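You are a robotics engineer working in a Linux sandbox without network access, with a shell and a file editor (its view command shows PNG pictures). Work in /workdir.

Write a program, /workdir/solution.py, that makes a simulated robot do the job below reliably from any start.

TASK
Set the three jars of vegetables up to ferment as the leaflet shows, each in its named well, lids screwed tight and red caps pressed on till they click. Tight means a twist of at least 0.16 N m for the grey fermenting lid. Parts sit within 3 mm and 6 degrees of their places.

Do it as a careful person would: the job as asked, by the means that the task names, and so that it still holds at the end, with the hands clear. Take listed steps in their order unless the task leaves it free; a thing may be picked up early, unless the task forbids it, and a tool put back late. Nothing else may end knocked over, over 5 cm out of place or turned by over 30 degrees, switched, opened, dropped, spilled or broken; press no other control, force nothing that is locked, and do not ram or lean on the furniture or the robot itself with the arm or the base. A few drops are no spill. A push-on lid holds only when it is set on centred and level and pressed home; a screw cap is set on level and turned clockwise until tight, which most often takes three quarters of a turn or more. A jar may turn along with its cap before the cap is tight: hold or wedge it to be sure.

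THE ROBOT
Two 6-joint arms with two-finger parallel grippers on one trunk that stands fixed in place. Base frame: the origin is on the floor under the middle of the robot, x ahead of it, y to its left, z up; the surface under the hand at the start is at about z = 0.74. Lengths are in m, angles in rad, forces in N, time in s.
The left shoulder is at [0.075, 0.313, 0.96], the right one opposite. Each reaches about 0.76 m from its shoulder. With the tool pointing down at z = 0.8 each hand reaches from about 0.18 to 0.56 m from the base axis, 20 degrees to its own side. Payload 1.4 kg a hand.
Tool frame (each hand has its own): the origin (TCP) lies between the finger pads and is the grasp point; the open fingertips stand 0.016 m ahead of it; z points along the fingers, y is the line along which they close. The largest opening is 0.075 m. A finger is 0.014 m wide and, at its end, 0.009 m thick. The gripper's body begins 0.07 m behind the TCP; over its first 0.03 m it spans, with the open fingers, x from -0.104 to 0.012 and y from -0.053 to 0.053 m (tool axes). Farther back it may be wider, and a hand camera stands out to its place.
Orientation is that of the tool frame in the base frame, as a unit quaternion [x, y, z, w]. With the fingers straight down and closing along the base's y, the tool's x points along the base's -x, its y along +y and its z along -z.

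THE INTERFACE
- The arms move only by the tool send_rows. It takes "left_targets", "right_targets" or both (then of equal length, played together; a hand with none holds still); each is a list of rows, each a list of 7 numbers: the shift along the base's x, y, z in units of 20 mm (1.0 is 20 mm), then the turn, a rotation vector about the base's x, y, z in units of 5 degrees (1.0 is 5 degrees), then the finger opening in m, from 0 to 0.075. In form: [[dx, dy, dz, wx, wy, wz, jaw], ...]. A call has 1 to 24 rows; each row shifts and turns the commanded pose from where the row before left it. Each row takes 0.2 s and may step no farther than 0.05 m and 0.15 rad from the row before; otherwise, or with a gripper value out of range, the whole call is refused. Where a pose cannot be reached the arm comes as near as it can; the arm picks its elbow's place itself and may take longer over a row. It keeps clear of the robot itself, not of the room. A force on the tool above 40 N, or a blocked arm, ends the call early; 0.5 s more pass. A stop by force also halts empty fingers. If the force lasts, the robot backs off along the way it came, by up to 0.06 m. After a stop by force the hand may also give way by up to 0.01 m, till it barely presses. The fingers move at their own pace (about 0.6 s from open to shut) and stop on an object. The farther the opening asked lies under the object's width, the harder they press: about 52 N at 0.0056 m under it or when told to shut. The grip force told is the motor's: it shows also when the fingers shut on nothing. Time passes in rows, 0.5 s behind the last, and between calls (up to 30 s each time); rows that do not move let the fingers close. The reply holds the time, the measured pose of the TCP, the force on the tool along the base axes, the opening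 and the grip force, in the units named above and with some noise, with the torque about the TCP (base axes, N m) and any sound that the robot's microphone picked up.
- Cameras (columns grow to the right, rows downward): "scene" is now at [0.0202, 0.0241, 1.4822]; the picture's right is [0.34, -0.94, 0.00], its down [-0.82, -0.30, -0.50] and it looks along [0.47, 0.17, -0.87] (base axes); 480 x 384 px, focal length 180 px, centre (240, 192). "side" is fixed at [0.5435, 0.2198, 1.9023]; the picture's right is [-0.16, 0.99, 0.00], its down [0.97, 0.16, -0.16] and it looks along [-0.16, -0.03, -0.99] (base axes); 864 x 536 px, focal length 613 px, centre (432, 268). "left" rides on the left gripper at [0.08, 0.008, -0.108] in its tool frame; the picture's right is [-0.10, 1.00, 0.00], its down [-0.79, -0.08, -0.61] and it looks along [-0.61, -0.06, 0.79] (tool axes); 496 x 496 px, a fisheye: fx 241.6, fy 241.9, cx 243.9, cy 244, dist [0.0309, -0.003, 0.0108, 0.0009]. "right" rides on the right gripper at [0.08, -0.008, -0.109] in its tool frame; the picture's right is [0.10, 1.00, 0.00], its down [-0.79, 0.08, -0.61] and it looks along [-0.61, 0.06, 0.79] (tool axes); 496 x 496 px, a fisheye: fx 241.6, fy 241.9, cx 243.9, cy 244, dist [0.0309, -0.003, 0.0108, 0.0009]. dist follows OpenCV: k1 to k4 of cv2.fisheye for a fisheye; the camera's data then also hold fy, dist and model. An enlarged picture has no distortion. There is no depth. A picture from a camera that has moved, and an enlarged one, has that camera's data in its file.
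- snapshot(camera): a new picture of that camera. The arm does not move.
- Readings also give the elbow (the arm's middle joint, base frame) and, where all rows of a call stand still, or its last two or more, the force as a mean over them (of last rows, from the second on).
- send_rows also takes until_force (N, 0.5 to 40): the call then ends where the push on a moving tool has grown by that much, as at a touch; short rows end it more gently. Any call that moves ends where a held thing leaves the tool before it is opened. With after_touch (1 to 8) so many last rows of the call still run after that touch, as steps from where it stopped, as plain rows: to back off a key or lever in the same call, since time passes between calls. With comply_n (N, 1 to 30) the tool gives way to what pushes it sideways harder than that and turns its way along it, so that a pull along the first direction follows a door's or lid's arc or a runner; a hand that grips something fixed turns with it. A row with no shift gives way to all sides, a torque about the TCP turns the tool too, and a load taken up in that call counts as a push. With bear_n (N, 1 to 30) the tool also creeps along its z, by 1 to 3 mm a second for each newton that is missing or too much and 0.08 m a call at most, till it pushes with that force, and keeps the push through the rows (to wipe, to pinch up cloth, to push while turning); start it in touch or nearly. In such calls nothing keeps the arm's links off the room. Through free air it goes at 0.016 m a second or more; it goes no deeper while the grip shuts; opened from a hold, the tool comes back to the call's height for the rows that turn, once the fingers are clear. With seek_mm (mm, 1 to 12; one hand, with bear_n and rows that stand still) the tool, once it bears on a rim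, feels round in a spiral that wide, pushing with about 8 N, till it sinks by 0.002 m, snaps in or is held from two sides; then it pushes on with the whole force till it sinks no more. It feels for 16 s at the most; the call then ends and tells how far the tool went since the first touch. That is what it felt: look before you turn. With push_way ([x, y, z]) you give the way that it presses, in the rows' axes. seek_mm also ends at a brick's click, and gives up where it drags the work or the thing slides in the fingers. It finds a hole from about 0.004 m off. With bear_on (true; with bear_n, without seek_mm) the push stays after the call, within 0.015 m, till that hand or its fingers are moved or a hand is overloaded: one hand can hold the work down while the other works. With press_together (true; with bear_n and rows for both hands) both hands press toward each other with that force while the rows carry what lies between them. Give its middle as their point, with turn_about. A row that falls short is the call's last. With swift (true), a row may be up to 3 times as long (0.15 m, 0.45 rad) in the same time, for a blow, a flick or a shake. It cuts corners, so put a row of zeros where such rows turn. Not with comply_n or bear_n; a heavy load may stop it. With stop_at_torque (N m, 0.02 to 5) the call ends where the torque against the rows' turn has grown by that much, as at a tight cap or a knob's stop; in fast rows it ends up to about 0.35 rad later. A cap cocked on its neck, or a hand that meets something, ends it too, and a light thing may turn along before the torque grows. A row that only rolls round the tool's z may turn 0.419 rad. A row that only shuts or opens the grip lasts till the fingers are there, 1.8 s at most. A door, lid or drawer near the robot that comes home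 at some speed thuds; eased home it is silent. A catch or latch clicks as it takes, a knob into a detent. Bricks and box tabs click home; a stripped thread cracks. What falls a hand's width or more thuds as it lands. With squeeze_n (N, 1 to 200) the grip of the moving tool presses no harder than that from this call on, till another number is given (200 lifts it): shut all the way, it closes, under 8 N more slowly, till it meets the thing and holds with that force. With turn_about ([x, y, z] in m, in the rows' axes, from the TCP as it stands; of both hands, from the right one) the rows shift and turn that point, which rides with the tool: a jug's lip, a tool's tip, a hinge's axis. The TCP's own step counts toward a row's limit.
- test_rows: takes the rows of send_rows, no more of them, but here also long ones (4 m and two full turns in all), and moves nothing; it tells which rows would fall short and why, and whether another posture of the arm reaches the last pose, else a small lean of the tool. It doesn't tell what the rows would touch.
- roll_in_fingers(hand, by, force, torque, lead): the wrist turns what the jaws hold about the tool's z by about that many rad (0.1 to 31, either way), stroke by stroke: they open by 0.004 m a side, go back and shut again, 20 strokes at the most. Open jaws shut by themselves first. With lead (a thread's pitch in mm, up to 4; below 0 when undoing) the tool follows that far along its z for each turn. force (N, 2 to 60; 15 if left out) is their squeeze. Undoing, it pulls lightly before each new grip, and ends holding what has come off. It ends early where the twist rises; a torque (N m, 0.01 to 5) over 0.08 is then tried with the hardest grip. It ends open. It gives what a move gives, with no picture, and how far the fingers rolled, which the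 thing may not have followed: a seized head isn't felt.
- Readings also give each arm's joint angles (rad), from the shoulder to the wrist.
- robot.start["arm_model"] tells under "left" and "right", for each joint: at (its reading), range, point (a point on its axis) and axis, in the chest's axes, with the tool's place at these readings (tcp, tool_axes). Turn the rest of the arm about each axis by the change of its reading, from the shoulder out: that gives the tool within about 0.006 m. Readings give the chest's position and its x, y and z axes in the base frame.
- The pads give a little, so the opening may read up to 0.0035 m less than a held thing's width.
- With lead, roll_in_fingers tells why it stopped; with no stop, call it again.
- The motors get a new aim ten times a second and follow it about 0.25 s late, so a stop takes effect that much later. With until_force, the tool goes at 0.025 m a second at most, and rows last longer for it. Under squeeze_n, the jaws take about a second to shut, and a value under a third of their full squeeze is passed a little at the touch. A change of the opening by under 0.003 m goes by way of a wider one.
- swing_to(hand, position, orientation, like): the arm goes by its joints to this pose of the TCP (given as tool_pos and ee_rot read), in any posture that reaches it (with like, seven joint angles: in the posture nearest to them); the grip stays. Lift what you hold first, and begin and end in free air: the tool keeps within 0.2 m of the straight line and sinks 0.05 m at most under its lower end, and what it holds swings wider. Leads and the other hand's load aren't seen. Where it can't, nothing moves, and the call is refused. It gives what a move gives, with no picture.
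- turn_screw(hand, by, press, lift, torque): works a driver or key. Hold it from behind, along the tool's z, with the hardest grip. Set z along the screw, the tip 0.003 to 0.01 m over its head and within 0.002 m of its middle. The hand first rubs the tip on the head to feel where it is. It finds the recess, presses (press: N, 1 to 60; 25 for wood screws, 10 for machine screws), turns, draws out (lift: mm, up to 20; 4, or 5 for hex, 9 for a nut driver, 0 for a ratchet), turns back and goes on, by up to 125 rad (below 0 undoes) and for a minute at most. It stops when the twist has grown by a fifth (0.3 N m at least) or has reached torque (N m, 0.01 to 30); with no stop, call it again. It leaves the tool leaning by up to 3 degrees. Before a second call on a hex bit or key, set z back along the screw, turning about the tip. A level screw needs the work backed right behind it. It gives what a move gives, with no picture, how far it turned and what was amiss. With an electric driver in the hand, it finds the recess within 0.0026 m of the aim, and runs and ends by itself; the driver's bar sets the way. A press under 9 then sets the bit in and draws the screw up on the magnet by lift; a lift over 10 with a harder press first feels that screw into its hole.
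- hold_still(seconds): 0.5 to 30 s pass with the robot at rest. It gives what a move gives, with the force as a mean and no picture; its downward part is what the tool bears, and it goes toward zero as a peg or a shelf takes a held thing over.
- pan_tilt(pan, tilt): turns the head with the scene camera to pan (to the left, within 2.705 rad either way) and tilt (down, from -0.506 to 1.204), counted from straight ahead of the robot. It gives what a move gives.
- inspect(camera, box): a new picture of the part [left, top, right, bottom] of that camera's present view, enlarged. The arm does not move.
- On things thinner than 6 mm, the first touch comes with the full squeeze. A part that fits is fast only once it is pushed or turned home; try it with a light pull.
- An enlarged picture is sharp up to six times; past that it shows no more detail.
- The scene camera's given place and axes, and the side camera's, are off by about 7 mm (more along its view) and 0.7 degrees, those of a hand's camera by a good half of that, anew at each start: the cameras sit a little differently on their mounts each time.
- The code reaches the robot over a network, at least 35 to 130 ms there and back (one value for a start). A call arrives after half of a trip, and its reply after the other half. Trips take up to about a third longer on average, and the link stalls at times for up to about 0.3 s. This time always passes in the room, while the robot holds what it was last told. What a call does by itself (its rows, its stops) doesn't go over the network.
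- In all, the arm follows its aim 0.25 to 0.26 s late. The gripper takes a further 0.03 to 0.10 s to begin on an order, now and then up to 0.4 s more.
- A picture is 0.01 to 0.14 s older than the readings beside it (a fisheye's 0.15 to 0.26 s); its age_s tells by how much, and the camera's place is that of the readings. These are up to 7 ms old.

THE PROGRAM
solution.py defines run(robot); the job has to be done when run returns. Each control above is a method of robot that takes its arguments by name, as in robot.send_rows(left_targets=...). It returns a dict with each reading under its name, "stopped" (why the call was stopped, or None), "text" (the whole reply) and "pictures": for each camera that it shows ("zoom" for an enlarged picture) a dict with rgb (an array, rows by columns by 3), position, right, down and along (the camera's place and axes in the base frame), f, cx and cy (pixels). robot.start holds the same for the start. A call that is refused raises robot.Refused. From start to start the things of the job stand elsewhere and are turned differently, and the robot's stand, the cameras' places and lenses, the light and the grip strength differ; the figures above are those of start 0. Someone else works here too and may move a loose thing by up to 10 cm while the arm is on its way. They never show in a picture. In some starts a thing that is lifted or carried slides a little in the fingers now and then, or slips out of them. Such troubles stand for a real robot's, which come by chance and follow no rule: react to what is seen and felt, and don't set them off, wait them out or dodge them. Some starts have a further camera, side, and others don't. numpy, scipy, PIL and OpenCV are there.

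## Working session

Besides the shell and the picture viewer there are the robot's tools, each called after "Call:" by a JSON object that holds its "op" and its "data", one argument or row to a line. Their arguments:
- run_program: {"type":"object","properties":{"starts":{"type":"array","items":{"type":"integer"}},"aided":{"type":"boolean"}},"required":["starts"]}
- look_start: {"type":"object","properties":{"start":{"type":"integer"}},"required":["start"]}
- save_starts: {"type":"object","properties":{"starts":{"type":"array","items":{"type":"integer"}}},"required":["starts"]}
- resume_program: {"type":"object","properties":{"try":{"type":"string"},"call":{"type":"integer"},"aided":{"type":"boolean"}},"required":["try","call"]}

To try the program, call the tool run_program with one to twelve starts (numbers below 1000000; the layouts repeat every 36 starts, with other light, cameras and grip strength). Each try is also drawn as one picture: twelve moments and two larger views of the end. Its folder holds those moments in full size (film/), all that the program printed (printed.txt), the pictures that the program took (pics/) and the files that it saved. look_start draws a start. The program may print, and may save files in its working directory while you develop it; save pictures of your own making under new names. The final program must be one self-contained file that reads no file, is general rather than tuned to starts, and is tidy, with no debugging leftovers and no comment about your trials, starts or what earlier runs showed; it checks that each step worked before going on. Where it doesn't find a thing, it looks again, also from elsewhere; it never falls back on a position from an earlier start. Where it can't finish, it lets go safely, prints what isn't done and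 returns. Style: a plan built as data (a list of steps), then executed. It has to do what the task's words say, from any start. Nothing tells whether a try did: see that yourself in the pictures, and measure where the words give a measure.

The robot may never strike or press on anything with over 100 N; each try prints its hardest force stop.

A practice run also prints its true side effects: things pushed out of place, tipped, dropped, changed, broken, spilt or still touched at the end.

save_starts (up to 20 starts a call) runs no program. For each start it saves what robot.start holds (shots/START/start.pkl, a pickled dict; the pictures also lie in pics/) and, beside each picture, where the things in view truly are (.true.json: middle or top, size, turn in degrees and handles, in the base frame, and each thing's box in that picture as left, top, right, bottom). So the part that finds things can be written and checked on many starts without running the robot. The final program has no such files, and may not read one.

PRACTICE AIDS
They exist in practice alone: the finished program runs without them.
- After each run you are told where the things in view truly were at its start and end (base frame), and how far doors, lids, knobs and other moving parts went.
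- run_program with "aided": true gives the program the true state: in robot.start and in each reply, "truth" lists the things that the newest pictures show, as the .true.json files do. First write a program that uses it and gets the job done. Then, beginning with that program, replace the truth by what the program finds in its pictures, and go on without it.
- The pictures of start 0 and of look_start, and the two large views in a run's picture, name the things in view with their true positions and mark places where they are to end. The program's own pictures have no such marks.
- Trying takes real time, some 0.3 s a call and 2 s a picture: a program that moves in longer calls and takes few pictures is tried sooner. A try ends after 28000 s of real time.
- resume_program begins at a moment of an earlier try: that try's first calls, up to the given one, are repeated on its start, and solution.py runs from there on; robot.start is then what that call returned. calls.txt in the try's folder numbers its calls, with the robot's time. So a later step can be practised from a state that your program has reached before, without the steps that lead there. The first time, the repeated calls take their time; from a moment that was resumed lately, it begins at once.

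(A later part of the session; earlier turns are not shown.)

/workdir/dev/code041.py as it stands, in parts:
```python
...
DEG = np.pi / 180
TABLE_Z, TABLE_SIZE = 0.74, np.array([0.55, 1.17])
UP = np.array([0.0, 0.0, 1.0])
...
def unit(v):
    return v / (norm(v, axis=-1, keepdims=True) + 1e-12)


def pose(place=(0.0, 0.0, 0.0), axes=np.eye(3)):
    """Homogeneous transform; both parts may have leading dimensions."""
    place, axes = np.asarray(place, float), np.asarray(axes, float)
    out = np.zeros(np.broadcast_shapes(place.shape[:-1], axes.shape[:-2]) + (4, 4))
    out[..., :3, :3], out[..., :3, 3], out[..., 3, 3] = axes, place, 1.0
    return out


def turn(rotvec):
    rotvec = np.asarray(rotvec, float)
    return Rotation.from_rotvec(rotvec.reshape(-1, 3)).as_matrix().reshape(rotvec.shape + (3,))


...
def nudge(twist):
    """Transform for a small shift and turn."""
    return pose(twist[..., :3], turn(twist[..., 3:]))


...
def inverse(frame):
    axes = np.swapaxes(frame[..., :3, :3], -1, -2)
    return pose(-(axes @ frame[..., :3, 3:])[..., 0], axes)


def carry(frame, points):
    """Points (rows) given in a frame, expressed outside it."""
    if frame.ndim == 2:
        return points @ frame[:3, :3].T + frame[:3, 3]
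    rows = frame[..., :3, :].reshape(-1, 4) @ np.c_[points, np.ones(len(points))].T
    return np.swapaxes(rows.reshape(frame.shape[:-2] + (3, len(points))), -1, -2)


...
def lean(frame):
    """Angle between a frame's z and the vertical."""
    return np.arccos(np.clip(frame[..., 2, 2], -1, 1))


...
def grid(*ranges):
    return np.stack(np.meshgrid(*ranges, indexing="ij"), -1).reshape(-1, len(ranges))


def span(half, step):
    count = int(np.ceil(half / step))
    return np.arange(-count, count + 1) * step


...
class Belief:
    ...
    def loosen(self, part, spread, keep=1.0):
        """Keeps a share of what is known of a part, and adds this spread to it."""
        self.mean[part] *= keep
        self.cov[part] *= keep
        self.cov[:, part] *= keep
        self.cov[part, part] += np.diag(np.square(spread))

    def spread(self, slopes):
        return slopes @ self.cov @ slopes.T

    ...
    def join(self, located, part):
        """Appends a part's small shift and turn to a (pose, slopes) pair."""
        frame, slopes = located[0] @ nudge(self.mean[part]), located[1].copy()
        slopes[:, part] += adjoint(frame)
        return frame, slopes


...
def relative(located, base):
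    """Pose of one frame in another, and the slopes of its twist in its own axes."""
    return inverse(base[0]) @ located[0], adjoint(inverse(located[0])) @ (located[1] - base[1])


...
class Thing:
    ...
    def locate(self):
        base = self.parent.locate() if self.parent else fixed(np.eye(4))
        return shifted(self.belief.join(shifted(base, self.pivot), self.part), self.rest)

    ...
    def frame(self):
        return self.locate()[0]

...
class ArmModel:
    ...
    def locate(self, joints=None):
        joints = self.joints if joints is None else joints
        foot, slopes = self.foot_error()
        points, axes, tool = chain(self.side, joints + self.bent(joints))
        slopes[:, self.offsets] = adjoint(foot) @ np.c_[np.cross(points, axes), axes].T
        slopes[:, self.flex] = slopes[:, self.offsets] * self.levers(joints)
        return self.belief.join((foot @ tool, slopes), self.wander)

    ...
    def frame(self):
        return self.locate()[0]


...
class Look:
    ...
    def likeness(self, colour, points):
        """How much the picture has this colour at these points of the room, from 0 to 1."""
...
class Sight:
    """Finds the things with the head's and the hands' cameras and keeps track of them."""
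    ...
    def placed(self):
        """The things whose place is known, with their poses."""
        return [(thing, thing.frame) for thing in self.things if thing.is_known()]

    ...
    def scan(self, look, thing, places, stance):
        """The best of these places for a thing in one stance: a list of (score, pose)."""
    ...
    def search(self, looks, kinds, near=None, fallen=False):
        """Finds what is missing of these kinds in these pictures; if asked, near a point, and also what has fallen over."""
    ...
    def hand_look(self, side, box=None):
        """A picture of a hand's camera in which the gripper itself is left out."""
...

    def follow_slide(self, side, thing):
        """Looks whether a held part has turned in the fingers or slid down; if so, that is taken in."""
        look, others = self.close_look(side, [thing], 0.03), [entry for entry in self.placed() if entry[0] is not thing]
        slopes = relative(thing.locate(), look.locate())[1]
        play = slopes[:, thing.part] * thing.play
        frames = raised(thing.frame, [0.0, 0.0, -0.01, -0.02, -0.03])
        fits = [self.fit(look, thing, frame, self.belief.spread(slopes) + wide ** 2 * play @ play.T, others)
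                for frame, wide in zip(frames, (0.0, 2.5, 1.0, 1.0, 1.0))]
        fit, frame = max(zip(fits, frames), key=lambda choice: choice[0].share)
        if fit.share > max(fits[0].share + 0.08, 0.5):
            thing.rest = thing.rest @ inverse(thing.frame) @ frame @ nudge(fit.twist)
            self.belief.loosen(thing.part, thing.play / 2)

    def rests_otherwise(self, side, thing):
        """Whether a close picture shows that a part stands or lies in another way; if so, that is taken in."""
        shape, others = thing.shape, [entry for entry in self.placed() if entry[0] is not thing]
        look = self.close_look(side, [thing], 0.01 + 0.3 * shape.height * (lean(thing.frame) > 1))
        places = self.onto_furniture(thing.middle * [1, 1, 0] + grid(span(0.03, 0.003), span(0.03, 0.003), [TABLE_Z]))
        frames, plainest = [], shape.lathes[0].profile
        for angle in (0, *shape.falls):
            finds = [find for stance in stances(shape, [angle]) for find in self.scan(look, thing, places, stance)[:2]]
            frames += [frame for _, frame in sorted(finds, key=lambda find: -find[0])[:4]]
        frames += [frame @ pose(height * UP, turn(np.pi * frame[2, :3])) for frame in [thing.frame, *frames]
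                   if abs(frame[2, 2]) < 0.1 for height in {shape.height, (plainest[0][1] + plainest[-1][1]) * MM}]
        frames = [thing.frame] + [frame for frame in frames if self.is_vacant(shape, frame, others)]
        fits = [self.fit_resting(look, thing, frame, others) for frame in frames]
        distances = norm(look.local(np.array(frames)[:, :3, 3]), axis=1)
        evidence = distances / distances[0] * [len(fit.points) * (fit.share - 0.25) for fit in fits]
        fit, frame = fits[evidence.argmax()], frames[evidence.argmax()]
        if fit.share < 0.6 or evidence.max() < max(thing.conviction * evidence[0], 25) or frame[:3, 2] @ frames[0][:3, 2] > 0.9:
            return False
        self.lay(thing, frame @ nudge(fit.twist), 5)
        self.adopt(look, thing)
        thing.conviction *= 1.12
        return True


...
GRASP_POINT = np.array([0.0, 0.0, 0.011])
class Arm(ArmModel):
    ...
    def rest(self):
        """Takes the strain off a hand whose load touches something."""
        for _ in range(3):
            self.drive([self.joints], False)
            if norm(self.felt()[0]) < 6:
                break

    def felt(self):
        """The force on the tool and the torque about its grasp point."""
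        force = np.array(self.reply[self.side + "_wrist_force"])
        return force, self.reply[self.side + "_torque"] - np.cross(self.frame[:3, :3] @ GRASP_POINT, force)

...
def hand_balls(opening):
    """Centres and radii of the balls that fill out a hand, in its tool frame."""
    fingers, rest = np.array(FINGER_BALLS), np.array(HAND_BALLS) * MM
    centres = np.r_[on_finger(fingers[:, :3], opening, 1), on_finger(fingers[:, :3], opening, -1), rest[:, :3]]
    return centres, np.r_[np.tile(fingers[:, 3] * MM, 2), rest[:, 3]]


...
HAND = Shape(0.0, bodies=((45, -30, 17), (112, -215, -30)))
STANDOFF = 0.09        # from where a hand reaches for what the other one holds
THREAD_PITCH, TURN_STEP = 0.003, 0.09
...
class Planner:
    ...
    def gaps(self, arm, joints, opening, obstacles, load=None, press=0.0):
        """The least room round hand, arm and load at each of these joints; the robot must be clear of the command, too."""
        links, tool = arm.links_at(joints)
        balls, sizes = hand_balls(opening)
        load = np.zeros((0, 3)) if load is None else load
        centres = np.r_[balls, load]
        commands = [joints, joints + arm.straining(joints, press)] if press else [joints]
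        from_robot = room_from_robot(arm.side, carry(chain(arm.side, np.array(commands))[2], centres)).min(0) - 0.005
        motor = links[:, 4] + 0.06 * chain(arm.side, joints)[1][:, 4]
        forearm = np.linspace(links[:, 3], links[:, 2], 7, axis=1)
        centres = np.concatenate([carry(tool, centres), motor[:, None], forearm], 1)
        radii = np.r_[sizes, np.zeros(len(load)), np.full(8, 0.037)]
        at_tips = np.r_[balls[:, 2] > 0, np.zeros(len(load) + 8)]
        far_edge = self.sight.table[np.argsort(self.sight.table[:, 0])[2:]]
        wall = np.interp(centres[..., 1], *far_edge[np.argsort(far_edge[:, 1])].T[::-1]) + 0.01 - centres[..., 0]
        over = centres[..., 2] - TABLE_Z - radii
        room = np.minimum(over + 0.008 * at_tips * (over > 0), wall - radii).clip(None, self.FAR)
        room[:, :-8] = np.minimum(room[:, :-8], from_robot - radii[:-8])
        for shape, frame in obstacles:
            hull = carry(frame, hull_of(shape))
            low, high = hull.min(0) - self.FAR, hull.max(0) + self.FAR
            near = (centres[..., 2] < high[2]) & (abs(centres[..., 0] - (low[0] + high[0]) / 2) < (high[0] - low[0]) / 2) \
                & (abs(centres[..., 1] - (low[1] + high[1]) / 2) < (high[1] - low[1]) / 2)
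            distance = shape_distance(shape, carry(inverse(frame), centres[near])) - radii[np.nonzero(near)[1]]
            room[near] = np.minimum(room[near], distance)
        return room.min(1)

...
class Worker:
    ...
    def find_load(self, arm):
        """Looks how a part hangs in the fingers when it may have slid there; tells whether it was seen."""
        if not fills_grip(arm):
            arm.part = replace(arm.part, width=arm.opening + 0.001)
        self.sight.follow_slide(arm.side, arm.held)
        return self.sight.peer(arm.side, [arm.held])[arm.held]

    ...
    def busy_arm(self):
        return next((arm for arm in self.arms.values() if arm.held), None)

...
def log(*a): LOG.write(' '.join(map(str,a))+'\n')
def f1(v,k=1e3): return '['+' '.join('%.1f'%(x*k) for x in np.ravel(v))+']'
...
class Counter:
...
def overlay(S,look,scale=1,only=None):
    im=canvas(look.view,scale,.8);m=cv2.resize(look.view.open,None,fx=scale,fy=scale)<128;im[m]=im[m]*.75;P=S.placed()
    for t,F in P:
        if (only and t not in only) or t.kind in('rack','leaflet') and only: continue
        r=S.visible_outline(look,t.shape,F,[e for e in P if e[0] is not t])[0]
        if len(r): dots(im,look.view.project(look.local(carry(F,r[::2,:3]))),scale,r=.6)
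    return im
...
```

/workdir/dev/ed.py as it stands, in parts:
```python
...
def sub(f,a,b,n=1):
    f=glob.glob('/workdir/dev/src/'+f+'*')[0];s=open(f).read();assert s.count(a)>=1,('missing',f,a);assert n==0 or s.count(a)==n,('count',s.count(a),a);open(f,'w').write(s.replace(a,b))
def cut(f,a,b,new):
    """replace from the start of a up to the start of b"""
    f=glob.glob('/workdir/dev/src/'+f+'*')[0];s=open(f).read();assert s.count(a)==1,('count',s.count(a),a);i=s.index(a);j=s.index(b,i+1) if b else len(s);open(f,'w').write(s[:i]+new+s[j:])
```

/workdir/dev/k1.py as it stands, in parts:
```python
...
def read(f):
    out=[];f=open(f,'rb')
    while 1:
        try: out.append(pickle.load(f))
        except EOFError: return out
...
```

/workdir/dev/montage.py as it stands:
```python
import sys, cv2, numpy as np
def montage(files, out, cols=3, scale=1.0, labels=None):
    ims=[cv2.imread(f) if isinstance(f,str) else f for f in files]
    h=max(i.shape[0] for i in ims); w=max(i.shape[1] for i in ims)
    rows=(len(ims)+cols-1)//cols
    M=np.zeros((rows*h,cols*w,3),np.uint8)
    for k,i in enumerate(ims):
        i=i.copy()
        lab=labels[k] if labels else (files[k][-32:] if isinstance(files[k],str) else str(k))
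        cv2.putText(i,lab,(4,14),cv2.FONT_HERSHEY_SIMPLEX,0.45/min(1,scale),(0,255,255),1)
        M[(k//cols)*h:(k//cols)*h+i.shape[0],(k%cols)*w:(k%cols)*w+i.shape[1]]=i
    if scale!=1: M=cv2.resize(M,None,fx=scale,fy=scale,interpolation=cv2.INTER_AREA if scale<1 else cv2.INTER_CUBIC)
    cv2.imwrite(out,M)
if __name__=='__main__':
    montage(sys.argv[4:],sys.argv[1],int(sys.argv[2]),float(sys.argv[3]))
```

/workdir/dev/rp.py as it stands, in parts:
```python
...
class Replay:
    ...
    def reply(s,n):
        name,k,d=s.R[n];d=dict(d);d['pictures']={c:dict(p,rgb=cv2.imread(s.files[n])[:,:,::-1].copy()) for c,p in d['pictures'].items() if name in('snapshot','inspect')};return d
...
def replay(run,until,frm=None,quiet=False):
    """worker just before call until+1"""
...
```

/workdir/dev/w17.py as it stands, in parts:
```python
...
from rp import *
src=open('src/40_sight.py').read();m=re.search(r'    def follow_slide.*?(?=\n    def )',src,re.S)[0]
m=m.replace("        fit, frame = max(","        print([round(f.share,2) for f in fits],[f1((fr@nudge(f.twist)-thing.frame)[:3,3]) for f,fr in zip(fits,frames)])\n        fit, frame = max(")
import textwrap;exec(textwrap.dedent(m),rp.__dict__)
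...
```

View /workdir/dev/m.png

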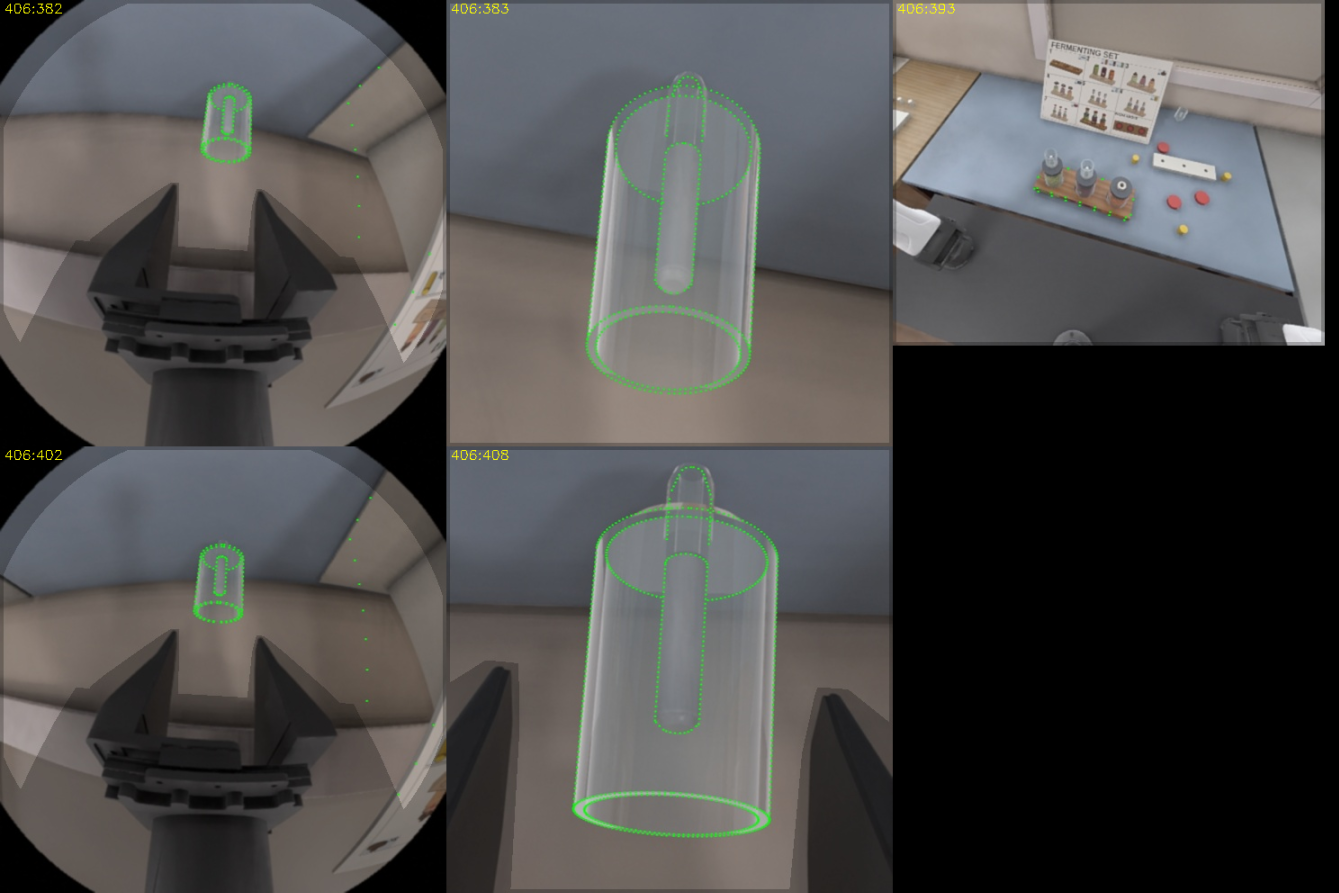

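```bash
cd /workdir/dev; cat > w19.py <<'E'
import sys,os
import rp
from rp import *
name_=sys.argv[1]
for n in map(int,sys.argv[3:]):
    W=replay(name_,n,quiet=True);S=W.sight;arm=W.arms[sys.argv[2]]
    balls,sizes=hand_balls(arm.opening);c=carry(arm.frame,balls)
    far=S.table[np.argsort(S.table[:,0])[2:]];e=unit(far[1]-far[0]);nrm=np.array([e[1],-e[0]]);nrm*=-np.sign(nrm[0])
    d=(c[:,:2]-far[0])@nrm-sizes
    F=np.array(arm.reply[arm.side+'_wrist_force']);T=np.array(arm.reply[arm.side+'_torque'])
    p=np.cross(F,T)/(F@F)
    print(n,'F',F,'line of action thro',f1(arm.frame[:3,3]+p),'edge',f1(far),'nrm',nrm)
    for i in np.argsort(d)[:4]: print('   ',f1(balls[i]),f1(c[i]),'r %.0f'%(sizes[i]*1e3),'from edge %.1f'%(d[i]*1e3))
E
CODE=code041.py python w19.py 041_start406 right 381 384 387 388 401 406 407 410 2>&1 | tail -42
```

```text
381 F [-17.5  -0.6   6.4] line of action thro [712.3 -266.4 930.4] edge [732.5 -518.3 752.9 651.5] nrm [-0.9998  0.0175]
    [-93.0 -38.8 -56.0] [719.4 -265.2 953.2] r 12 from edge 5.5
    [-93.0 38.8 -56.0] [713.0 -187.8 951.6] r 12 from edge 13.3
    [-88.0 -38.0 -74.0] [704.0 -265.4 963.8] r 18 from edge 14.9
    [-68.0 -33.9 -36.0] [712.9 -261.4 921.7] r 7 from edge 17.1
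384 F [-16.5   4.3  13.5] line of action thro [748.4 -290.9 946.7] edge [732.5 -518.3 752.9 651.5] nrm [-0.9998  0.0175]
    [-93.0 -38.7 -56.0] [719.4 -265.7 954.2] r 12 from edge 5.5
    [-93.0 38.7 -56.0] [712.5 -188.7 952.1] r 12 from edge 13.7
    [-88.0 -38.0 -74.0] [703.6 -266.2 964.3] r 18 from edge 15.2
    [-68.0 -33.6 -36.0] [713.6 -262.0 922.5] r 7 from edge 16.3
387 F [-5.1 -1.1  6.6] line of action thro [779.0 -277.9 909.1] edge [732.5 -518.3 752.9 651.5] nrm [-0.9998  0.0175]
    [-93.0 -38.8 -56.0] [717.8 -259.9 955.6] r 12 from edge 7.2
    [-93.0 38.8 -56.0] [711.9 -182.6 950.9] r 12 from edge 14.4
    [-68.0 -33.9 -36.0] [714.1 -257.1 923.5] r 7 from edge 16.0
    [-88.0 -38.0 -74.0] [701.4 -259.8 964.6] r 18 from edge 17.6
airlock for the carrot: the right arm was stopped: stopped in row 5 (right hand): the force on the tool passed its limit at 52 N (the readings are from after the stop); the commanded pose is now the measured one
388 F [-7.4  1.7  6.5] line of action thro [779.9 -278.4 960.2] edge [732.5 -518.3 752.9 651.5] nrm [-0.9998  0.0175]
    [-93.0 -38.9 -56.0] [718.8 -264.5 956.0] r 12 from edge 6.1
    [-93.0 38.9 -56.0] [715.2 -187.0 950.0] r 12 from edge 11.1
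    [-68.0 -33.9 -36.0] [715.2 -262.1 923.9] r 7 from edge 14.8
    [-88.0 -38.0 -74.0] [702.5 -263.7 965.1] r 18 from edge 16.4
401 F [-4.7 -0.1  0.5] line of action thro [676.1 -234.2 854.4] edge [732.5 -518.3 752.9 651.5] nrm [-0.9998  0.0175]
    [-93.0 38.8 -56.0] [714.3 -192.2 946.8] r 12 from edge 11.9
    [-88.0 38.0 -74.0] [698.8 -190.6 957.2] r 18 from edge 21.4
    [-93.0 -38.8 -56.0] [702.5 -269.0 947.2] r 12 from edge 22.3
    [-68.0 33.9 -36.0] [707.7 -196.4 915.4] r 7 from edge 23.4
406 F [ 1.7 -0.1  0.4] line of action thro [676.7 -204.1 835.5] edge [732.5 -518.3 752.9 651.5] nrm [-0.9998  0.0175]
    [-93.0 38.8 -56.0] [714.9 -194.3 938.3] r 12 from edge 11.2
    [-88.0 38.0 -74.0] [699.4 -192.7 948.6] r 18 from edge 20.7
    [-93.0 -38.8 -56.0] [702.8 -271.0 938.4] r 12 from edge 22.0
    [-68.0 33.9 -36.0] [708.3 -198.4 906.8] r 7 from edge 22.7
407 F [-13.8  -2.3   4.2] line of action thro [692.7 -203.2 874.1] edge [732.5 -518.3 752.9 651.5] nrm [-0.9998  0.0175]
    [-93.0 38.9 -56.0] [717.2 -193.7 903.7] r 12 from edge 8.9
    [-88.0 38.0 -74.0] [702.1 -192.5 914.6] r 18 from edge 18.1
    [-93.0 -38.9 -56.0] [706.7 -270.8 904.1] r 12 from edge 18.1
    [-88.0 13.0 -74.0] [698.7 -217.2 914.7] r 18 from edge 21.1
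410 F [-17.   -3.3   5.3] line of action thro [693.7 -192.7 886.4] edge [732.5 -518.3 752.9 651.5] nrm [-0.9998  0.0175]
    [-93.0 38.8 -56.0] [717.3 -192.7 901.5] r 12 from edge 8.9
    [-88.0 38.0 -74.0] [702.3 -191.4 912.6] r 18 from edge 17.9
    [-93.0 -38.8 -56.0] [706.8 -269.6 902.5] r 12 from edge 18.1
    [-88.0 13.0 -74.0] [698.9 -216.1 912.9] r 18 from edge 20.9
```

```bash
cd /workdir/dev; python - <<'E'
import glob,cv2,numpy as np
from montage import montage
fs=[];lab=[]
for s in [402,403,404,406,407,409,410,412,413,414,416,418]:
    f=sorted(glob.glob(f'/workdir/runs/041_start{s}/pics/*zoom*.png'),key=lambda f:int(f.split('/')[-1].split('_')[0]))[0];fs.append(f);lab.append(str(s))
montage(fs,'m.png',4,0.7,lab)
E
```

```text
(no output)
```

View /workdir/dev/m.png

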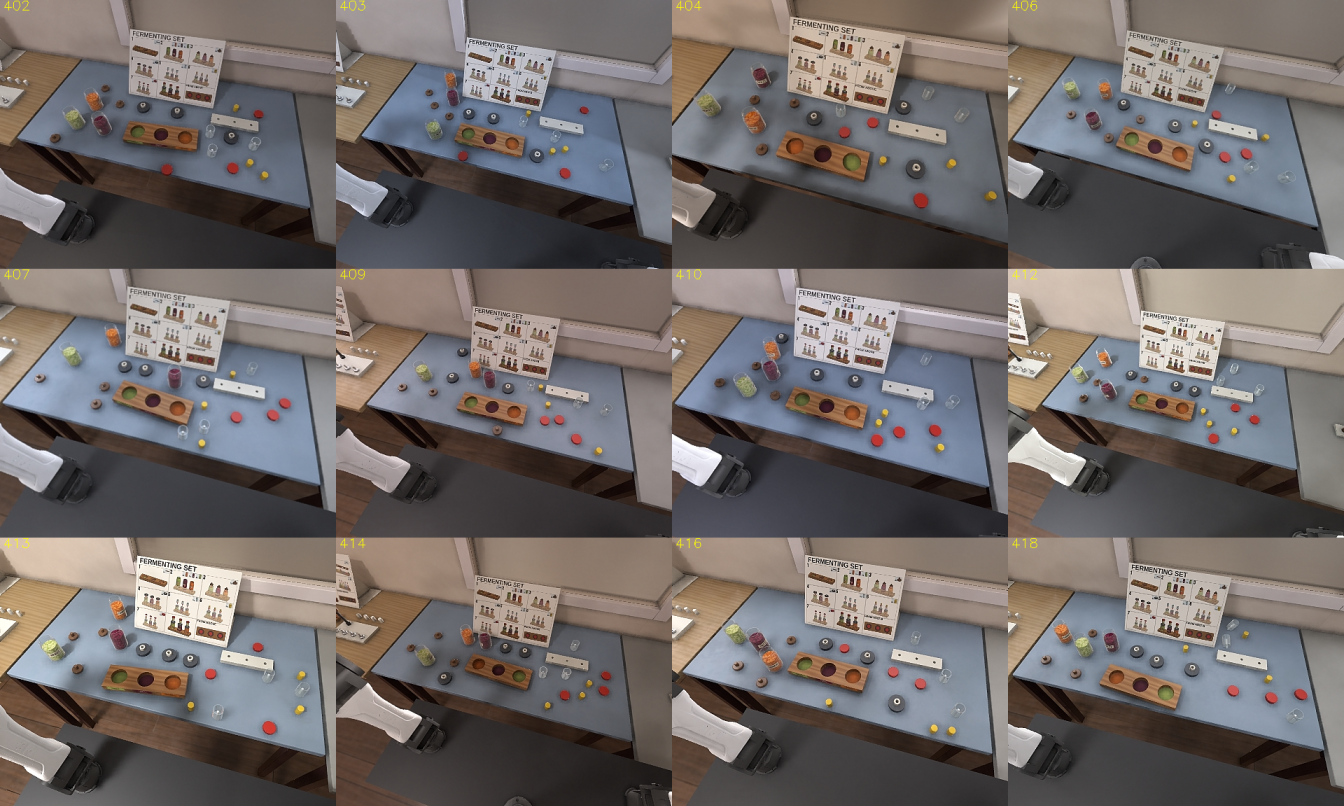

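```bash
cd /workdir/dev; cat > w20.py <<'E'
import re,glob,sys,numpy as np
for f in sorted(sum((glob.glob(f'/workdir/runs/{r}_*/log.txt') for r in sys.argv[1:]),[])):
    step='';last=None;ctx=''
    for l in open(f):
        if l.startswith('STEP'): step=' '.join(l.split()[1:5])
        if l.startswith(('PICK','DRAG ')): ctx=l.strip()[:70]
        m=re.match(r'  drv (\d+) (\w) n(\d+) at\[([^\]]*)\] miss\[([^\]]*)\] F\[([^\]]*)\] Tz (\S+) w (\S+)(.*)',l)
        if m and ' p' not in m[9]:
            F=np.array(m[6].split(),float)
            if np.linalg.norm(F)>10:
                if last!=step: print(f.split('/')[-2],step,'|',l.strip()[:110],'|',ctx[5:70])
                last=step
E
python w20.py 034 039 040 041
```

```text
034_start33 cap for the beet | drv 537 r n1 at[362.9 86.8 931.8] miss[0.8 1.7 2.0] F[1.4 1.4 11.5] Tz 0.03 w 39.5 | cap right at[353.1 -234.0 745.9] cost 0.70 tilt 25 short 0.0 plac
039_start381 lid for the beet | drv 318 l n3 at[421.1 40.3 757.0] miss[-8.9 4.7 -3.1] F[-3.8 1.7 11.5] Tz -0.12 w 74.7 | lid left at[433.1 35.5 754.0] cost 0.12 tilt 15 short 0.0 place F
039_start382 make room try 0 | drv 72 r n1 at[737.3 -143.0 765.7] miss[1.7 0.1 2.9] F[-7.8 -3.3 6.9] Tz -0.06 w 22.8 | airlock right at[766.0 -156.8 757.1] cost 7.09 tilt 125 short 0.0
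040_start398 lid for the kraut | drv 404 l n1 at[309.1 284.2 870.5] miss[1.7 0.9 2.4] F[2.1 2.4 13.9] Tz 0.34 w 58.1 | lid left at[421.4 182.4 753.9] cost 0.46 tilt 10 short 0.0 place 
041_start406 airlock for the carrot | drv 381 r n29 at[681.6 -231.6 849.7] miss[1.6 -2.9 7.5] F[-17.5 -0.6 6.4] Tz -0.52 w 53.7 | airlock right at[686.9 -227.0 774.0] cost 1.92 tilt 40 short 0.0 
```

```bash
cd /workdir/dev; cat > /tmp/e.py <<'E'
from ed import *
cut('40','    def follow_slide(','    def rests_otherwise(','''    def follow_slide(self, look, thing):
        """Sees whether a held part has slid or swung between the pads; if so, that is taken in."""
        others, pinch = [entry for entry in self.placed() if entry[0] is not thing], thing.parent.frame @ pose(GRASP_POINT)
        closing, finds = pinch[:3, 1], []
        pinched = grid(span(0.009, 0.003), np.arange(-0.003, thing.shape.height + 0.006, 0.003))
        for axes in turn(span(72 * DEG, 6 * DEG)[:, None] * closing) @ thing.frame[:3, :3]:
            places = pinch[:3, 3] - pinched @ [np.cross(closing, axes[:, 2]), axes[:, 2]]
            finds += self.scan(look, thing, places, pose(axes=axes))[:1]
        frames = [thing.frame] + [frame for _, frame in sorted(finds, key=lambda find: -find[0])[:6]]
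        slopes = relative(thing.locate(), look.locate())[1]
        play = slopes[:, thing.part] * thing.play / 2
        fits = [self.fit(look, thing, frame, self.belief.spread(slopes) + play @ play.T, others) for frame in frames]
        fit, frame = max(zip(fits, frames), key=lambda choice: choice[0].share)
        if fit.share > max(fits[0].share + 0.08, 0.5):
            thing.rest = thing.rest @ inverse(thing.frame) @ frame @ nudge(fit.twist)
            self.belief.loosen(thing.part, thing.play / 2)

''')
sub('70','self.sight.follow_slide(arm.side, arm.held)','self.sight.follow_slide(self.sight.hand_look(arm.side), arm.held)')
sub('60','''        wall = np.interp(centres[..., 1], *far_edge[np.argsort(far_edge[:, 1])].T[::-1]) + 0.01 - centres[..., 0]
        over = centres[..., 2] - TABLE_Z - radii
''','''        over = centres[..., 2] - TABLE_Z - radii
        wall = np.interp(centres[..., 1], *far_edge[np.argsort(far_edge[:, 1])].T[::-1]) - centres[..., 0]
        wall -= np.interp(over, [0.05, 0.08], [-0.01, WINDOW_FRAME])
''')
sub('60','''STANDOFF = 0.09 ''','''WINDOW_FRAME = 0.028   # how far it may stand out over the table's far edge
STANDOFF = 0.09 ''')
E
PYTHONPATH=.:$PYTHONPATH python /tmp/e.py
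cat > w21.py <<'E'
"""replay; at every whole hand picture with a held part, try follow_slide from the right and from wrong beliefs"""
import sys,os,re,textwrap,pickle
os.environ['CODE']=sys.argv[1];name_=sys.argv[2];upto=int(sys.argv[3]) if len(sys.argv)>3 else 10**6
import rp
from rp import *
src=open('src/40_sight.py').read();m=re.search(r'    def follow_slide.*?(?=\n    def )',src,re.S)[0]
m=m.replace("        fit, frame = max(","        self.dbg=(fits,frames)\n        fit, frame = max(")
exec(textwrap.dedent(m),rp.__dict__)
old=Sight.glance;rng=np.random.default_rng(1);OUT=[]
def glance(S,side):
    look,v=old(S,side);t=S.arms[side].held
    if t:
        keep=t.rest.copy(),S.belief.mean.copy(),S.belief.cov.copy(),t.match;true=t.frame;o=[]
        for slide,swing in((0,0),(rng.uniform(.1,.45)*t.shape.height,0),(rng.uniform(0,.4)*t.shape.height,rng.choice([-1,1])*rng.uniform(15,55))):
            pinch=S.arms[side].frame@pose(GRASP_POINT)
            wrong=pinch@pose(axes=turn(np.array([0,swing*DEG,0])))@inverse(pinch)@true@pose(slide*UP)
            t.rest=t.rest@inverse(true)@wrong;t0=time.process_time();rp.follow_slide(S,look,t);dt=time.process_time()-t0
            e=norm(carry(t.frame-true,np.array([[0,0,0],[0,0,t.shape.height]])),axis=1).max()
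            o.append(f"({slide*1e3:.0f},{swing:.0f}) err {e*1e3:.1f}{'!' if e>.005 else ''} {S.dbg[0][0].share:.2f}/{max(f.share for f in S.dbg[0]):.2f}")
            t.rest,S.belief.mean[:],S.belief.cov=keep[0].copy(),keep[1],keep[2].copy()
        sys.stdout.write(f'{name_} {S.robot.n} {t.kind} v={v.get(t)} '+' | '.join(o)+f' t{dt:.1f}\n');sys.stdout.flush()
    return look,v
Sight.glance=glance;rp.print=lambda *a:None
replay(name_,upto,frm=0,quiet=True)
E
(timeout 500 python w21.py code041.py 041_start413 > /tmp/a.txt 2>&1 &  timeout 500 python w21.py code041.py 041_start403 > /tmp/b.txt 2>&1; wait); cat /tmp/a.txt /tmp/b.txt | cut -c4-170
```

```text
_start413 29 jar v=True (0,0) err 0.0 0.80/0.80 | (29,0) err 29.3! 0.77/0.77 | (40,-53) err 17.7! 0.26/0.58 t0.6
_start413 58 jar v=None (0,0) err 0.0 0.29/0.38 | (22,0) err 22.0! 0.37/0.41 | (18,-48) err 46.4! 0.17/0.31 t0.6
_start413 340 jar v=True (0,0) err 0.0 0.86/0.86 | (26,0) err 1.1 0.59/0.85 | (23,-45) err 0.1 0.36/0.86 t0.4
_start413 368 weight v=True (0,0) err 0.0 0.95/0.95 | (8,0) err 8.4! 0.95/0.95 | (4,-47) err 1.2 0.51/0.95 t0.2
_start413 392 weight v=True (0,0) err 0.0 0.91/0.94 | (6,0) err 6.0! 0.92/0.94 | (5,31) err 3.0 0.36/0.94 t0.3
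_start413 418 lid v=True (0,0) err 0.0 0.85/0.86 | (5,0) err 4.8 0.86/0.87 | (3,-45) err 0.5 0.38/0.86 t0.4
_start413 465 lid v=True (0,0) err 0.0 0.88/0.88 | (6,0) err 5.5! 0.87/0.89 | (5,-53) err 0.5 0.49/0.88 t0.3
_start413 513 airlock v=True (0,0) err 0.0 0.71/0.71 | (24,0) err 0.5 0.36/0.70 | (15,26) err 0.7 0.32/0.70 t0.3
_start413 540 airlock v=True (0,0) err 0.0 0.80/0.80 | (11,0) err 10.6! 0.81/0.81 | (26,-20) err 0.6 0.42/0.81 t0.3
_start413 561 airlock v=True (0,0) err 0.0 0.70/0.71 | (22,0) err 5.4! 0.35/0.71 | (21,40) err 0.6 0.34/0.71 t0.4
_start413 586 float v=True (0,0) err 0.0 1.00/1.00 | (13,0) err 12.6! 1.00/1.00 | (0,33) err 5.0 0.51/1.00 t0.3
_start413 609 float v=True (0,0) err 0.0 0.99/0.99 | (4,0) err 3.7 0.99/0.99 | (8,49) err 4.6 0.41/0.99 t0.4
_start413 631 float v=True (0,0) err 0.0 0.95/0.99 | (9,0) err 9.2! 0.96/0.99 | (3,-35) err 8.1! 0.39/0.99 t0.2
_start413 656 cap v=True (0,0) err 0.0 1.00/1.00 | (3,0) err 3.3 1.00/1.00 | (4,21) err 3.6 1.00/1.00 t0.3
_start413 679 cap v=True (0,0) err 0.0 0.95/0.95 | (5,0) err 4.6 0.94/0.95 | (3,23) err 0.3 0.76/0.95 t0.4
_start403 29 jar v=True (0,0) err 0.0 0.74/0.74 | (29,0) err 29.3! 0.74/0.74 | (40,-53) err 0.2 0.38/0.74 t1.0
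_start403 56 jar v=True (0,0) err 0.0 0.69/0.69 | (22,0) err 22.0! 0.65/0.65 | (18,-48) err 46.0! 0.21/0.48 t0.8
_start403 82 jar v=True (0,0) err 0.0 0.88/0.88 | (26,0) err 25.5! 0.56/0.56 | (23,-45) err 33.9! 0.23/0.51 t0.5
_start403 106 weight v=True (0,0) err 0.0 0.90/0.92 | (8,0) err 2.4 0.76/0.91 | (4,-47) err 2.7 0.60/0.88 t0.3
_start403 131 weight v=True (0,0) err 0.0 0.95/0.95 | (6,0) err 6.0! 0.95/0.95 | (5,31) err 1.1 0.54/0.95 t0.3
_start403 157 weight v=True (0,0) err 0.0 0.92/0.94 | (5,0) err 5.0! 0.94/0.94 | (3,-45) err 1.0 0.59/0.94 t0.3
_start403 186 lid v=True (0,0) err 0.0 0.81/0.82 | (6,0) err 5.5! 0.82/0.82 | (5,-53) err 1.4 0.38/0.82 t0.4
_start403 235 lid v=True (0,0) err 0.0 0.81/0.83 | (10,0) err 9.8! 0.80/0.82 | (6,26) err 0.6 0.42/0.81 t0.4
_start403 283 lid v=True (0,0) err 0.0 0.87/0.88 | (4,0) err 4.3 0.86/0.87 | (11,-20) err 1.0 0.54/0.88 t0.3
_start403 332 airlock v=True (0,0) err 0.0 0.75/0.76 | (22,0) err 2.2 0.34/0.77 | (21,40) err 1.4 0.34/0.75 t0.4
_start403 364 airlock v=True (0,0) err 0.0 0.62/0.62 | (29,0) err 4.2 0.25/0.60 | (1,33) err 3.6 0.34/0.64 t0.4
_start403 391 airlock v=True (0,0) err 0.0 0.53/0.57 | (8,0) err 8.3! 0.51/0.56 | (17,49) err 0.7 0.21/0.57 t0.3
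_start403 417 float v=True (0,0) err 0.0 0.95/0.95 | (9,0) err 9.2! 0.84/0.91 | (3,-35) err 2.7 0.46/0.93 t0.2
_start403 471 float v=True (0,0) err 0.0 0.80/0.80 | (8,0) err 8.4! 0.83/0.83 | (9,21) err 9.2! 0.51/0.75 t0.3
_start403 502 float v=True (0,0) err 0.0 0.99/0.99 | (12,0) err 4.4 0.80/0.99 | (8,23) err 2.4 0.74/0.99 t0.3
_start403 543 cap v=True (0,0) err 0.0 0.80/0.80 | (5,0) err 4.6 0.76/0.83 | (1,18) err 2.6 0.77/0.82 t0.2
_start403 568 cap v=True (0,0) err 0.0 0.82/0.82 | (5,0) err 4.8 0.81/0.82 | (4,34) err 4.3 0.30/0.84 t0.3
_start403 592 cap v=True (0,0) err 0.0 0.96/0.96 | (2,0) err 2.4 0.96/0.96 | (0,41) err 2.1 0.37/0.96 t0.2
_start403 617 cap v=True (0,0) err 0.0 0.99/0.99 | (4,0) err 4.2 0.99/0.99 | (4,24) err 4.1 0.71/0.95 t0.3
```

```bash
cd /workdir/dev; sed -n 1,154p src/20_view.py | grep -n "def \|class " ; sed -n '/^class View/,/^def search_outline/p' src/20_view.py; grep -n '"jar"' -A7 src/10_shapes.py | head -30
```

```text
3:def sample(image, pixels):
11:class View:
14:    def __init__(self, picture):
34:    def project(self, points):
44:    def rays(self, pixels):
49:    def shows(self, points):
52:    def silhouette(self, corners):
60:    def only(self, mask):
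66:    def trace(self, frames, rows):
74:    def flow(self, frame, points):
81:    def support(self, pixels, normals, blur):
90:    def edges(self, pixels, normals, reach):
106:def fit_outline(view, frame, draw, twist, prior, reaches):
130:def search_outline(view, frame, rows, prior):
class View:
    """One picture with its lens; points are given in the camera's frame."""

    def __init__(self, picture):
        self.focal = np.array([picture["f"], picture.get("fy", picture["f"])], float)
        self.centre = np.array([picture["cx"], picture["cy"]], float) - 0.5
        self.fisheye = picture["dist"] if picture.get("model") == "fisheye" else None
        axes = np.array([picture["right"], picture["down"], picture["along"]], float).T
        self.told = pose(picture["position"], turn(rotvec_of(axes)))
        self.image = cv2.GaussianBlur(np.asarray(picture["rgb"], np.float32), (0, 0), 0.7)
        self.size = np.array(self.image.shape[1::-1])
        self.open = np.zeros(self.image.shape[:2], np.uint8)
        self.open[4:-4, 4:-4] = 255
        if self.fisheye is not None:
            self.open &= cv2.circle(0 * self.open, tuple(int(c) for c in self.centre), int(1.08 * self.focal[0]), 255, -1)
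        light = np.log(self.image + 6)
        self.tone = np.dstack([light[..., 0] - light[..., 1], light[..., 2] - light[..., 1], light[..., 1]])
        across, down = (cv2.Sobel(self.image, -1, *way) / 8 for way in ((1, 0), (0, 1)))
        xx, xy, yy = (across * across).sum(2), (across * down).sum(2), (down * down).sum(2)
        self.grain = max(float(np.percentile(np.sqrt(xx + yy), 25)), 0.5)
        self.lines = np.dstack([xx - yy, 2 * xy]) / (xx + yy + (3 * self.grain) ** 2)[..., None]
        self.blurred = {}

    def project(self, points):
        x, y, z = points[..., 0], points[..., 1], points[..., 2]
        if self.fisheye is None:
            scale = 1 / np.maximum(z, 1e-3)
        else:
            radius = np.sqrt(x * x + y * y) + 1e-12
            angle = np.arctan2(radius, z)
            scale = angle * np.polyval([*self.fisheye[::-1], 1], angle * angle) / radius
        return np.stack([x * scale * self.focal[0] + self.centre[0], y * scale * self.focal[1] + self.centre[1]], -1)

    def rays(self, pixels):
        """Lines of sight of a picture without distortion."""
        flat = (pixels - self.centre) / self.focal
        return np.concatenate([flat, np.ones(flat.shape[:-1] + (1,))], -1)

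    def shows(self, points):
        return (sample(self.open, self.project(points)) > 250) & (points[..., 2] > 0.02)

    def silhouette(self, corners):
        """Mask of what the hull of these corners takes up in the picture."""
        pairs = np.array(list(itertools.combinations(corners, 2)))
        points = np.linspace(pairs[:, 0], pairs[:, 1], 9).reshape(-1, 3)
        pixels = self.project(points[points[:, 2] > 0.01]).clip(-3000, 3000).round().astype(np.int32)
        mask = np.zeros_like(self.open)
        return cv2.fillConvexPoly(mask, cv2.convexHull(pixels), 1) > 0 if len(pixels) else mask > 0

    def only(self, mask):
        """A copy that has no lines outside the mask."""
        rest = copy.copy(self)
        rest.lines, rest.blurred = self.lines * cv2.erode(mask.astype(np.uint8), np.ones((5, 5)))[..., None], {}
        return rest

    def trace(self, frames, rows):
        """Where outline rows fall for these poses in the camera's frame: points, pixels, normals."""
        points = carry(frames, rows[:, :3])
        pixels = self.project(points)
        x, y = np.moveaxis(self.project(carry(frames, rows[:, :3] + 1e-4 * rows[:, 3:])) - pixels, -1, 0)
        length = np.sqrt(x * x + y * y) + 1e-12
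        return points, pixels, np.stack([-y / length, x / length], -1)

    def flow(self, frame, points):
        """How the pixels of a frame's points move with a twist of that frame: (n, 2, 6)."""
        seen = carry(frame, points)
        pixels = self.project(seen)
        shift = np.stack([self.project(seen + 1e-6 * axis) - pixels for axis in frame[:3, :3].T], -1) / 1e-6
        return np.concatenate([shift, np.cross(points[:, None], shift)], -1)

    def support(self, pixels, normals, blur):
        """How well lines of the picture run along these points, from -1 to 1."""
        blur = round(float(blur), 1)
        if blur not in self.blurred:
            self.blurred[blur] = cv2.GaussianBlur(self.lines, (0, 0), blur)
        lines = sample(self.blurred[blur], pixels)
        x, y = normals[..., 0], normals[..., 1]
        return lines[..., 0] * (x * x - y * y) + lines[..., 1] * 2 * x * y

    def edges(self, pixels, normals, reach):
        """Offset along each normal to the likeliest edge near by, and the trust in it."""
        steps = span(1.5 * reach + 1.5, 0.5)
        aside = normals[:, None, None, ::-1] * [-1, 1] * np.array([-1, 0, 1])[:, None]
        probes = pixels[:, None, None] + steps[:, None, None] * normals[:, None, None] + aside
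        strip = sample(self.image, probes)
        slope = norm((strip[:, 2:] - strip[:, :-2]).mean(2), axis=2)
        before, here, after, steps = slope[:, :-2], slope[:, 1:-1], slope[:, 2:], steps[2:-2]
        square = (here ** 2 - 0.7 * ((strip[:, 2:-2, 2] - strip[:, 2:-2, 0]) ** 2).sum(2)).clip(0)
        merit = square ** 0.25 * np.exp(-0.5 * (steps / reach) ** 2) * (here >= before) * (here > after)
        best = np.arange(len(pixels)), merit.argmax(1)
        between = (before - after)[best] / ((before - 2 * here + after)[best] - 1e-9)
        strength = square[best] * (merit[best] > 0)
        return steps[best[1]] + 0.25 * between.clip(-1, 1), strength / (strength + (3 * self.grain) ** 2)


def fit_outline(view, frame, draw, twist, prior, reaches):
    """Twist of a frame that lays its outline on the picture's edges.

    draw(frame) gives the outline's rows. Returns the twist, what the picture alone tells of
    it (an information matrix and vector), the share of the outline that fits, and its points.
    """
    firmness = np.linalg.inv(prior + 1e-12 * np.eye(6))
    for reach in reaches:
        moved = frame @ nudge(twist)
        rows = draw(moved)
        if len(rows) < 10:
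            return twist, np.zeros((6, 6)), np.zeros(6), 0.0, rows[:, :3]
        _, pixels, normals = view.trace(moved, rows)
        offsets, trust = view.edges(pixels, normals, reach)
        slopes = np.einsum("ni,nij->nj", normals, view.flow(moved, rows[:, :3]))
        offsets = offsets + slopes @ twist
        for _ in range(4):
            misses = offsets - slopes @ twist
            weights = trust / (1 + (misses / (0.5 * reach + 0.3)) ** 2) ** 2 / (0.5 * reach + 0.3) ** 2
            information, pull = slopes.T @ (weights[:, None] * slopes), slopes.T @ (weights * offsets)
            twist = np.linalg.solve(information + firmness, pull)
    return twist, information, pull, float((trust * (abs(misses) < 1.1)).mean()), rows[:, :3]


def search_outline(view, frame, rows, prior):
33:    "jar": Shape(0.105, (Lathe(((26.3, 2.8), (26.3, 70.6)), rings=(1,)), Lathe(((25.6, 103.9),), False, (0,)),
34-                         Lathe(((22.85, 103.9),), False, (0,)), Lathe(((29.1, 25), (29.1, 84)), False, (), (0, 1), True)),
35-                 bodies=((29, 0, 105),), dye=ring(17, 66), falls=(90,)),
36-    "weight": Shape(0.0293, (Lathe(((20.55, 0.3), (20.55, 8.7), (19.4, 11.3))),
37-                             Lathe(((6.85, 11.3), (6.85, 27.7), (4.9, 29.3)), hidden=(0,))),
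38-                    bodies=((20.6, 0, 11), (7, 11, 29.3)), dye=ring(15, 6), falls=(127, 180)),
39-    "lid": Shape(0.0278, (Lathe(((29.7, 0), (29.7, 15.2))), Lathe(((11, 15.5), (11, 26.7), (10.1, 27.8))),
40-                          Lathe(((6.2, 27.8),), False, (0,)), Lathe(((26, 0.6),), False, (0,), sunk=0.6)),
```

```bash
cd /workdir/dev; cat > w22.py <<'E'
import sys,os,re,textwrap,pickle
os.environ['CODE']=sys.argv[1];name_=sys.argv[2];n=int(sys.argv[3])
import rp
from rp import *
src=open('src/40_sight.py').read();m=re.search(r'    def follow_slide.*?(?=\n    def )',src,re.S)[0]
m=m.replace("        fit, frame = max(","        self.dbg=(fits,frames,finds)\n        fit, frame = max(")
exec(textwrap.dedent(m),rp.__dict__)
rp.print=lambda *a:None
W=replay(name_,n-1,quiet=True);S=W.sight;S.robot=Counter(Replay(name_,n-1),n-1);rp.LOG=open(os.devnull,'w')
arm=W.busy_arm();t=arm.held;look=S.hand_look(arm.side);before=t.frame
rp.follow_slide(S,look,t);fits,frames,finds=S.dbg
import builtins;P=builtins.print
def d(fr):
    r=inverse(before)@fr;p=carry(inverse(fr),carry(arm.frame,GRASP_POINT));return f'lean {lean(r)/DEG:.0f} pinch{f1(p)}'
for s,fr in finds: P('%.2f'%s,d(fr))
for f,fr in zip(fits,frames): P('fit %.2f'%f.share,len(f.points),d(fr@nudge(f.twist)))
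look.likeness(t.colour,before[:3,3][None]);im=overlay(S,look,1,[t]);c=cv2.cvtColor((look.colours[t.colour]*255).astype(np.uint8),cv2.COLOR_GRAY2BGR)
cv2.imwrite('m.png',cv2.resize(np.hstack([im,c])[:330],None,fx=1.4,fy=1.4))
E
python w22.py code041.py 041_start413 58
```

```text
0.20 lean 66 pinch[5.7 2.0 6.0]
0.17 lean 36 pinch[8.5 3.0 108.0]
0.30 lean 42 pinch[5.7 2.0 108.0]
0.32 lean 48 pinch[2.8 1.0 105.0]
0.40 lean 54 pinch[-5.7 -2.0 105.0]
0.47 lean 60 pinch[-8.5 -3.0 105.0]
0.40 lean 66 pinch[-8.5 -3.0 105.0]
0.32 lean 72 pinch[-8.5 -3.0 108.0]
fit 0.29 149 lean 11 pinch[-8.4 -2.7 59.8]
fit 0.38 410 lean 50 pinch[-2.1 0.2 105.8]
fit 0.35 412 lean 50 pinch[-2.9 0.0 105.9]
fit 0.37 391 lean 57 pinch[-9.7 -2.9 104.7]
fit 0.30 441 lean 68 pinch[-3.8 -1.0 98.7]
fit 0.37 410 lean 50 pinch[-1.6 -0.3 105.7]
fit 0.36 412 lean 50 pinch[-2.7 0.3 105.9]
```

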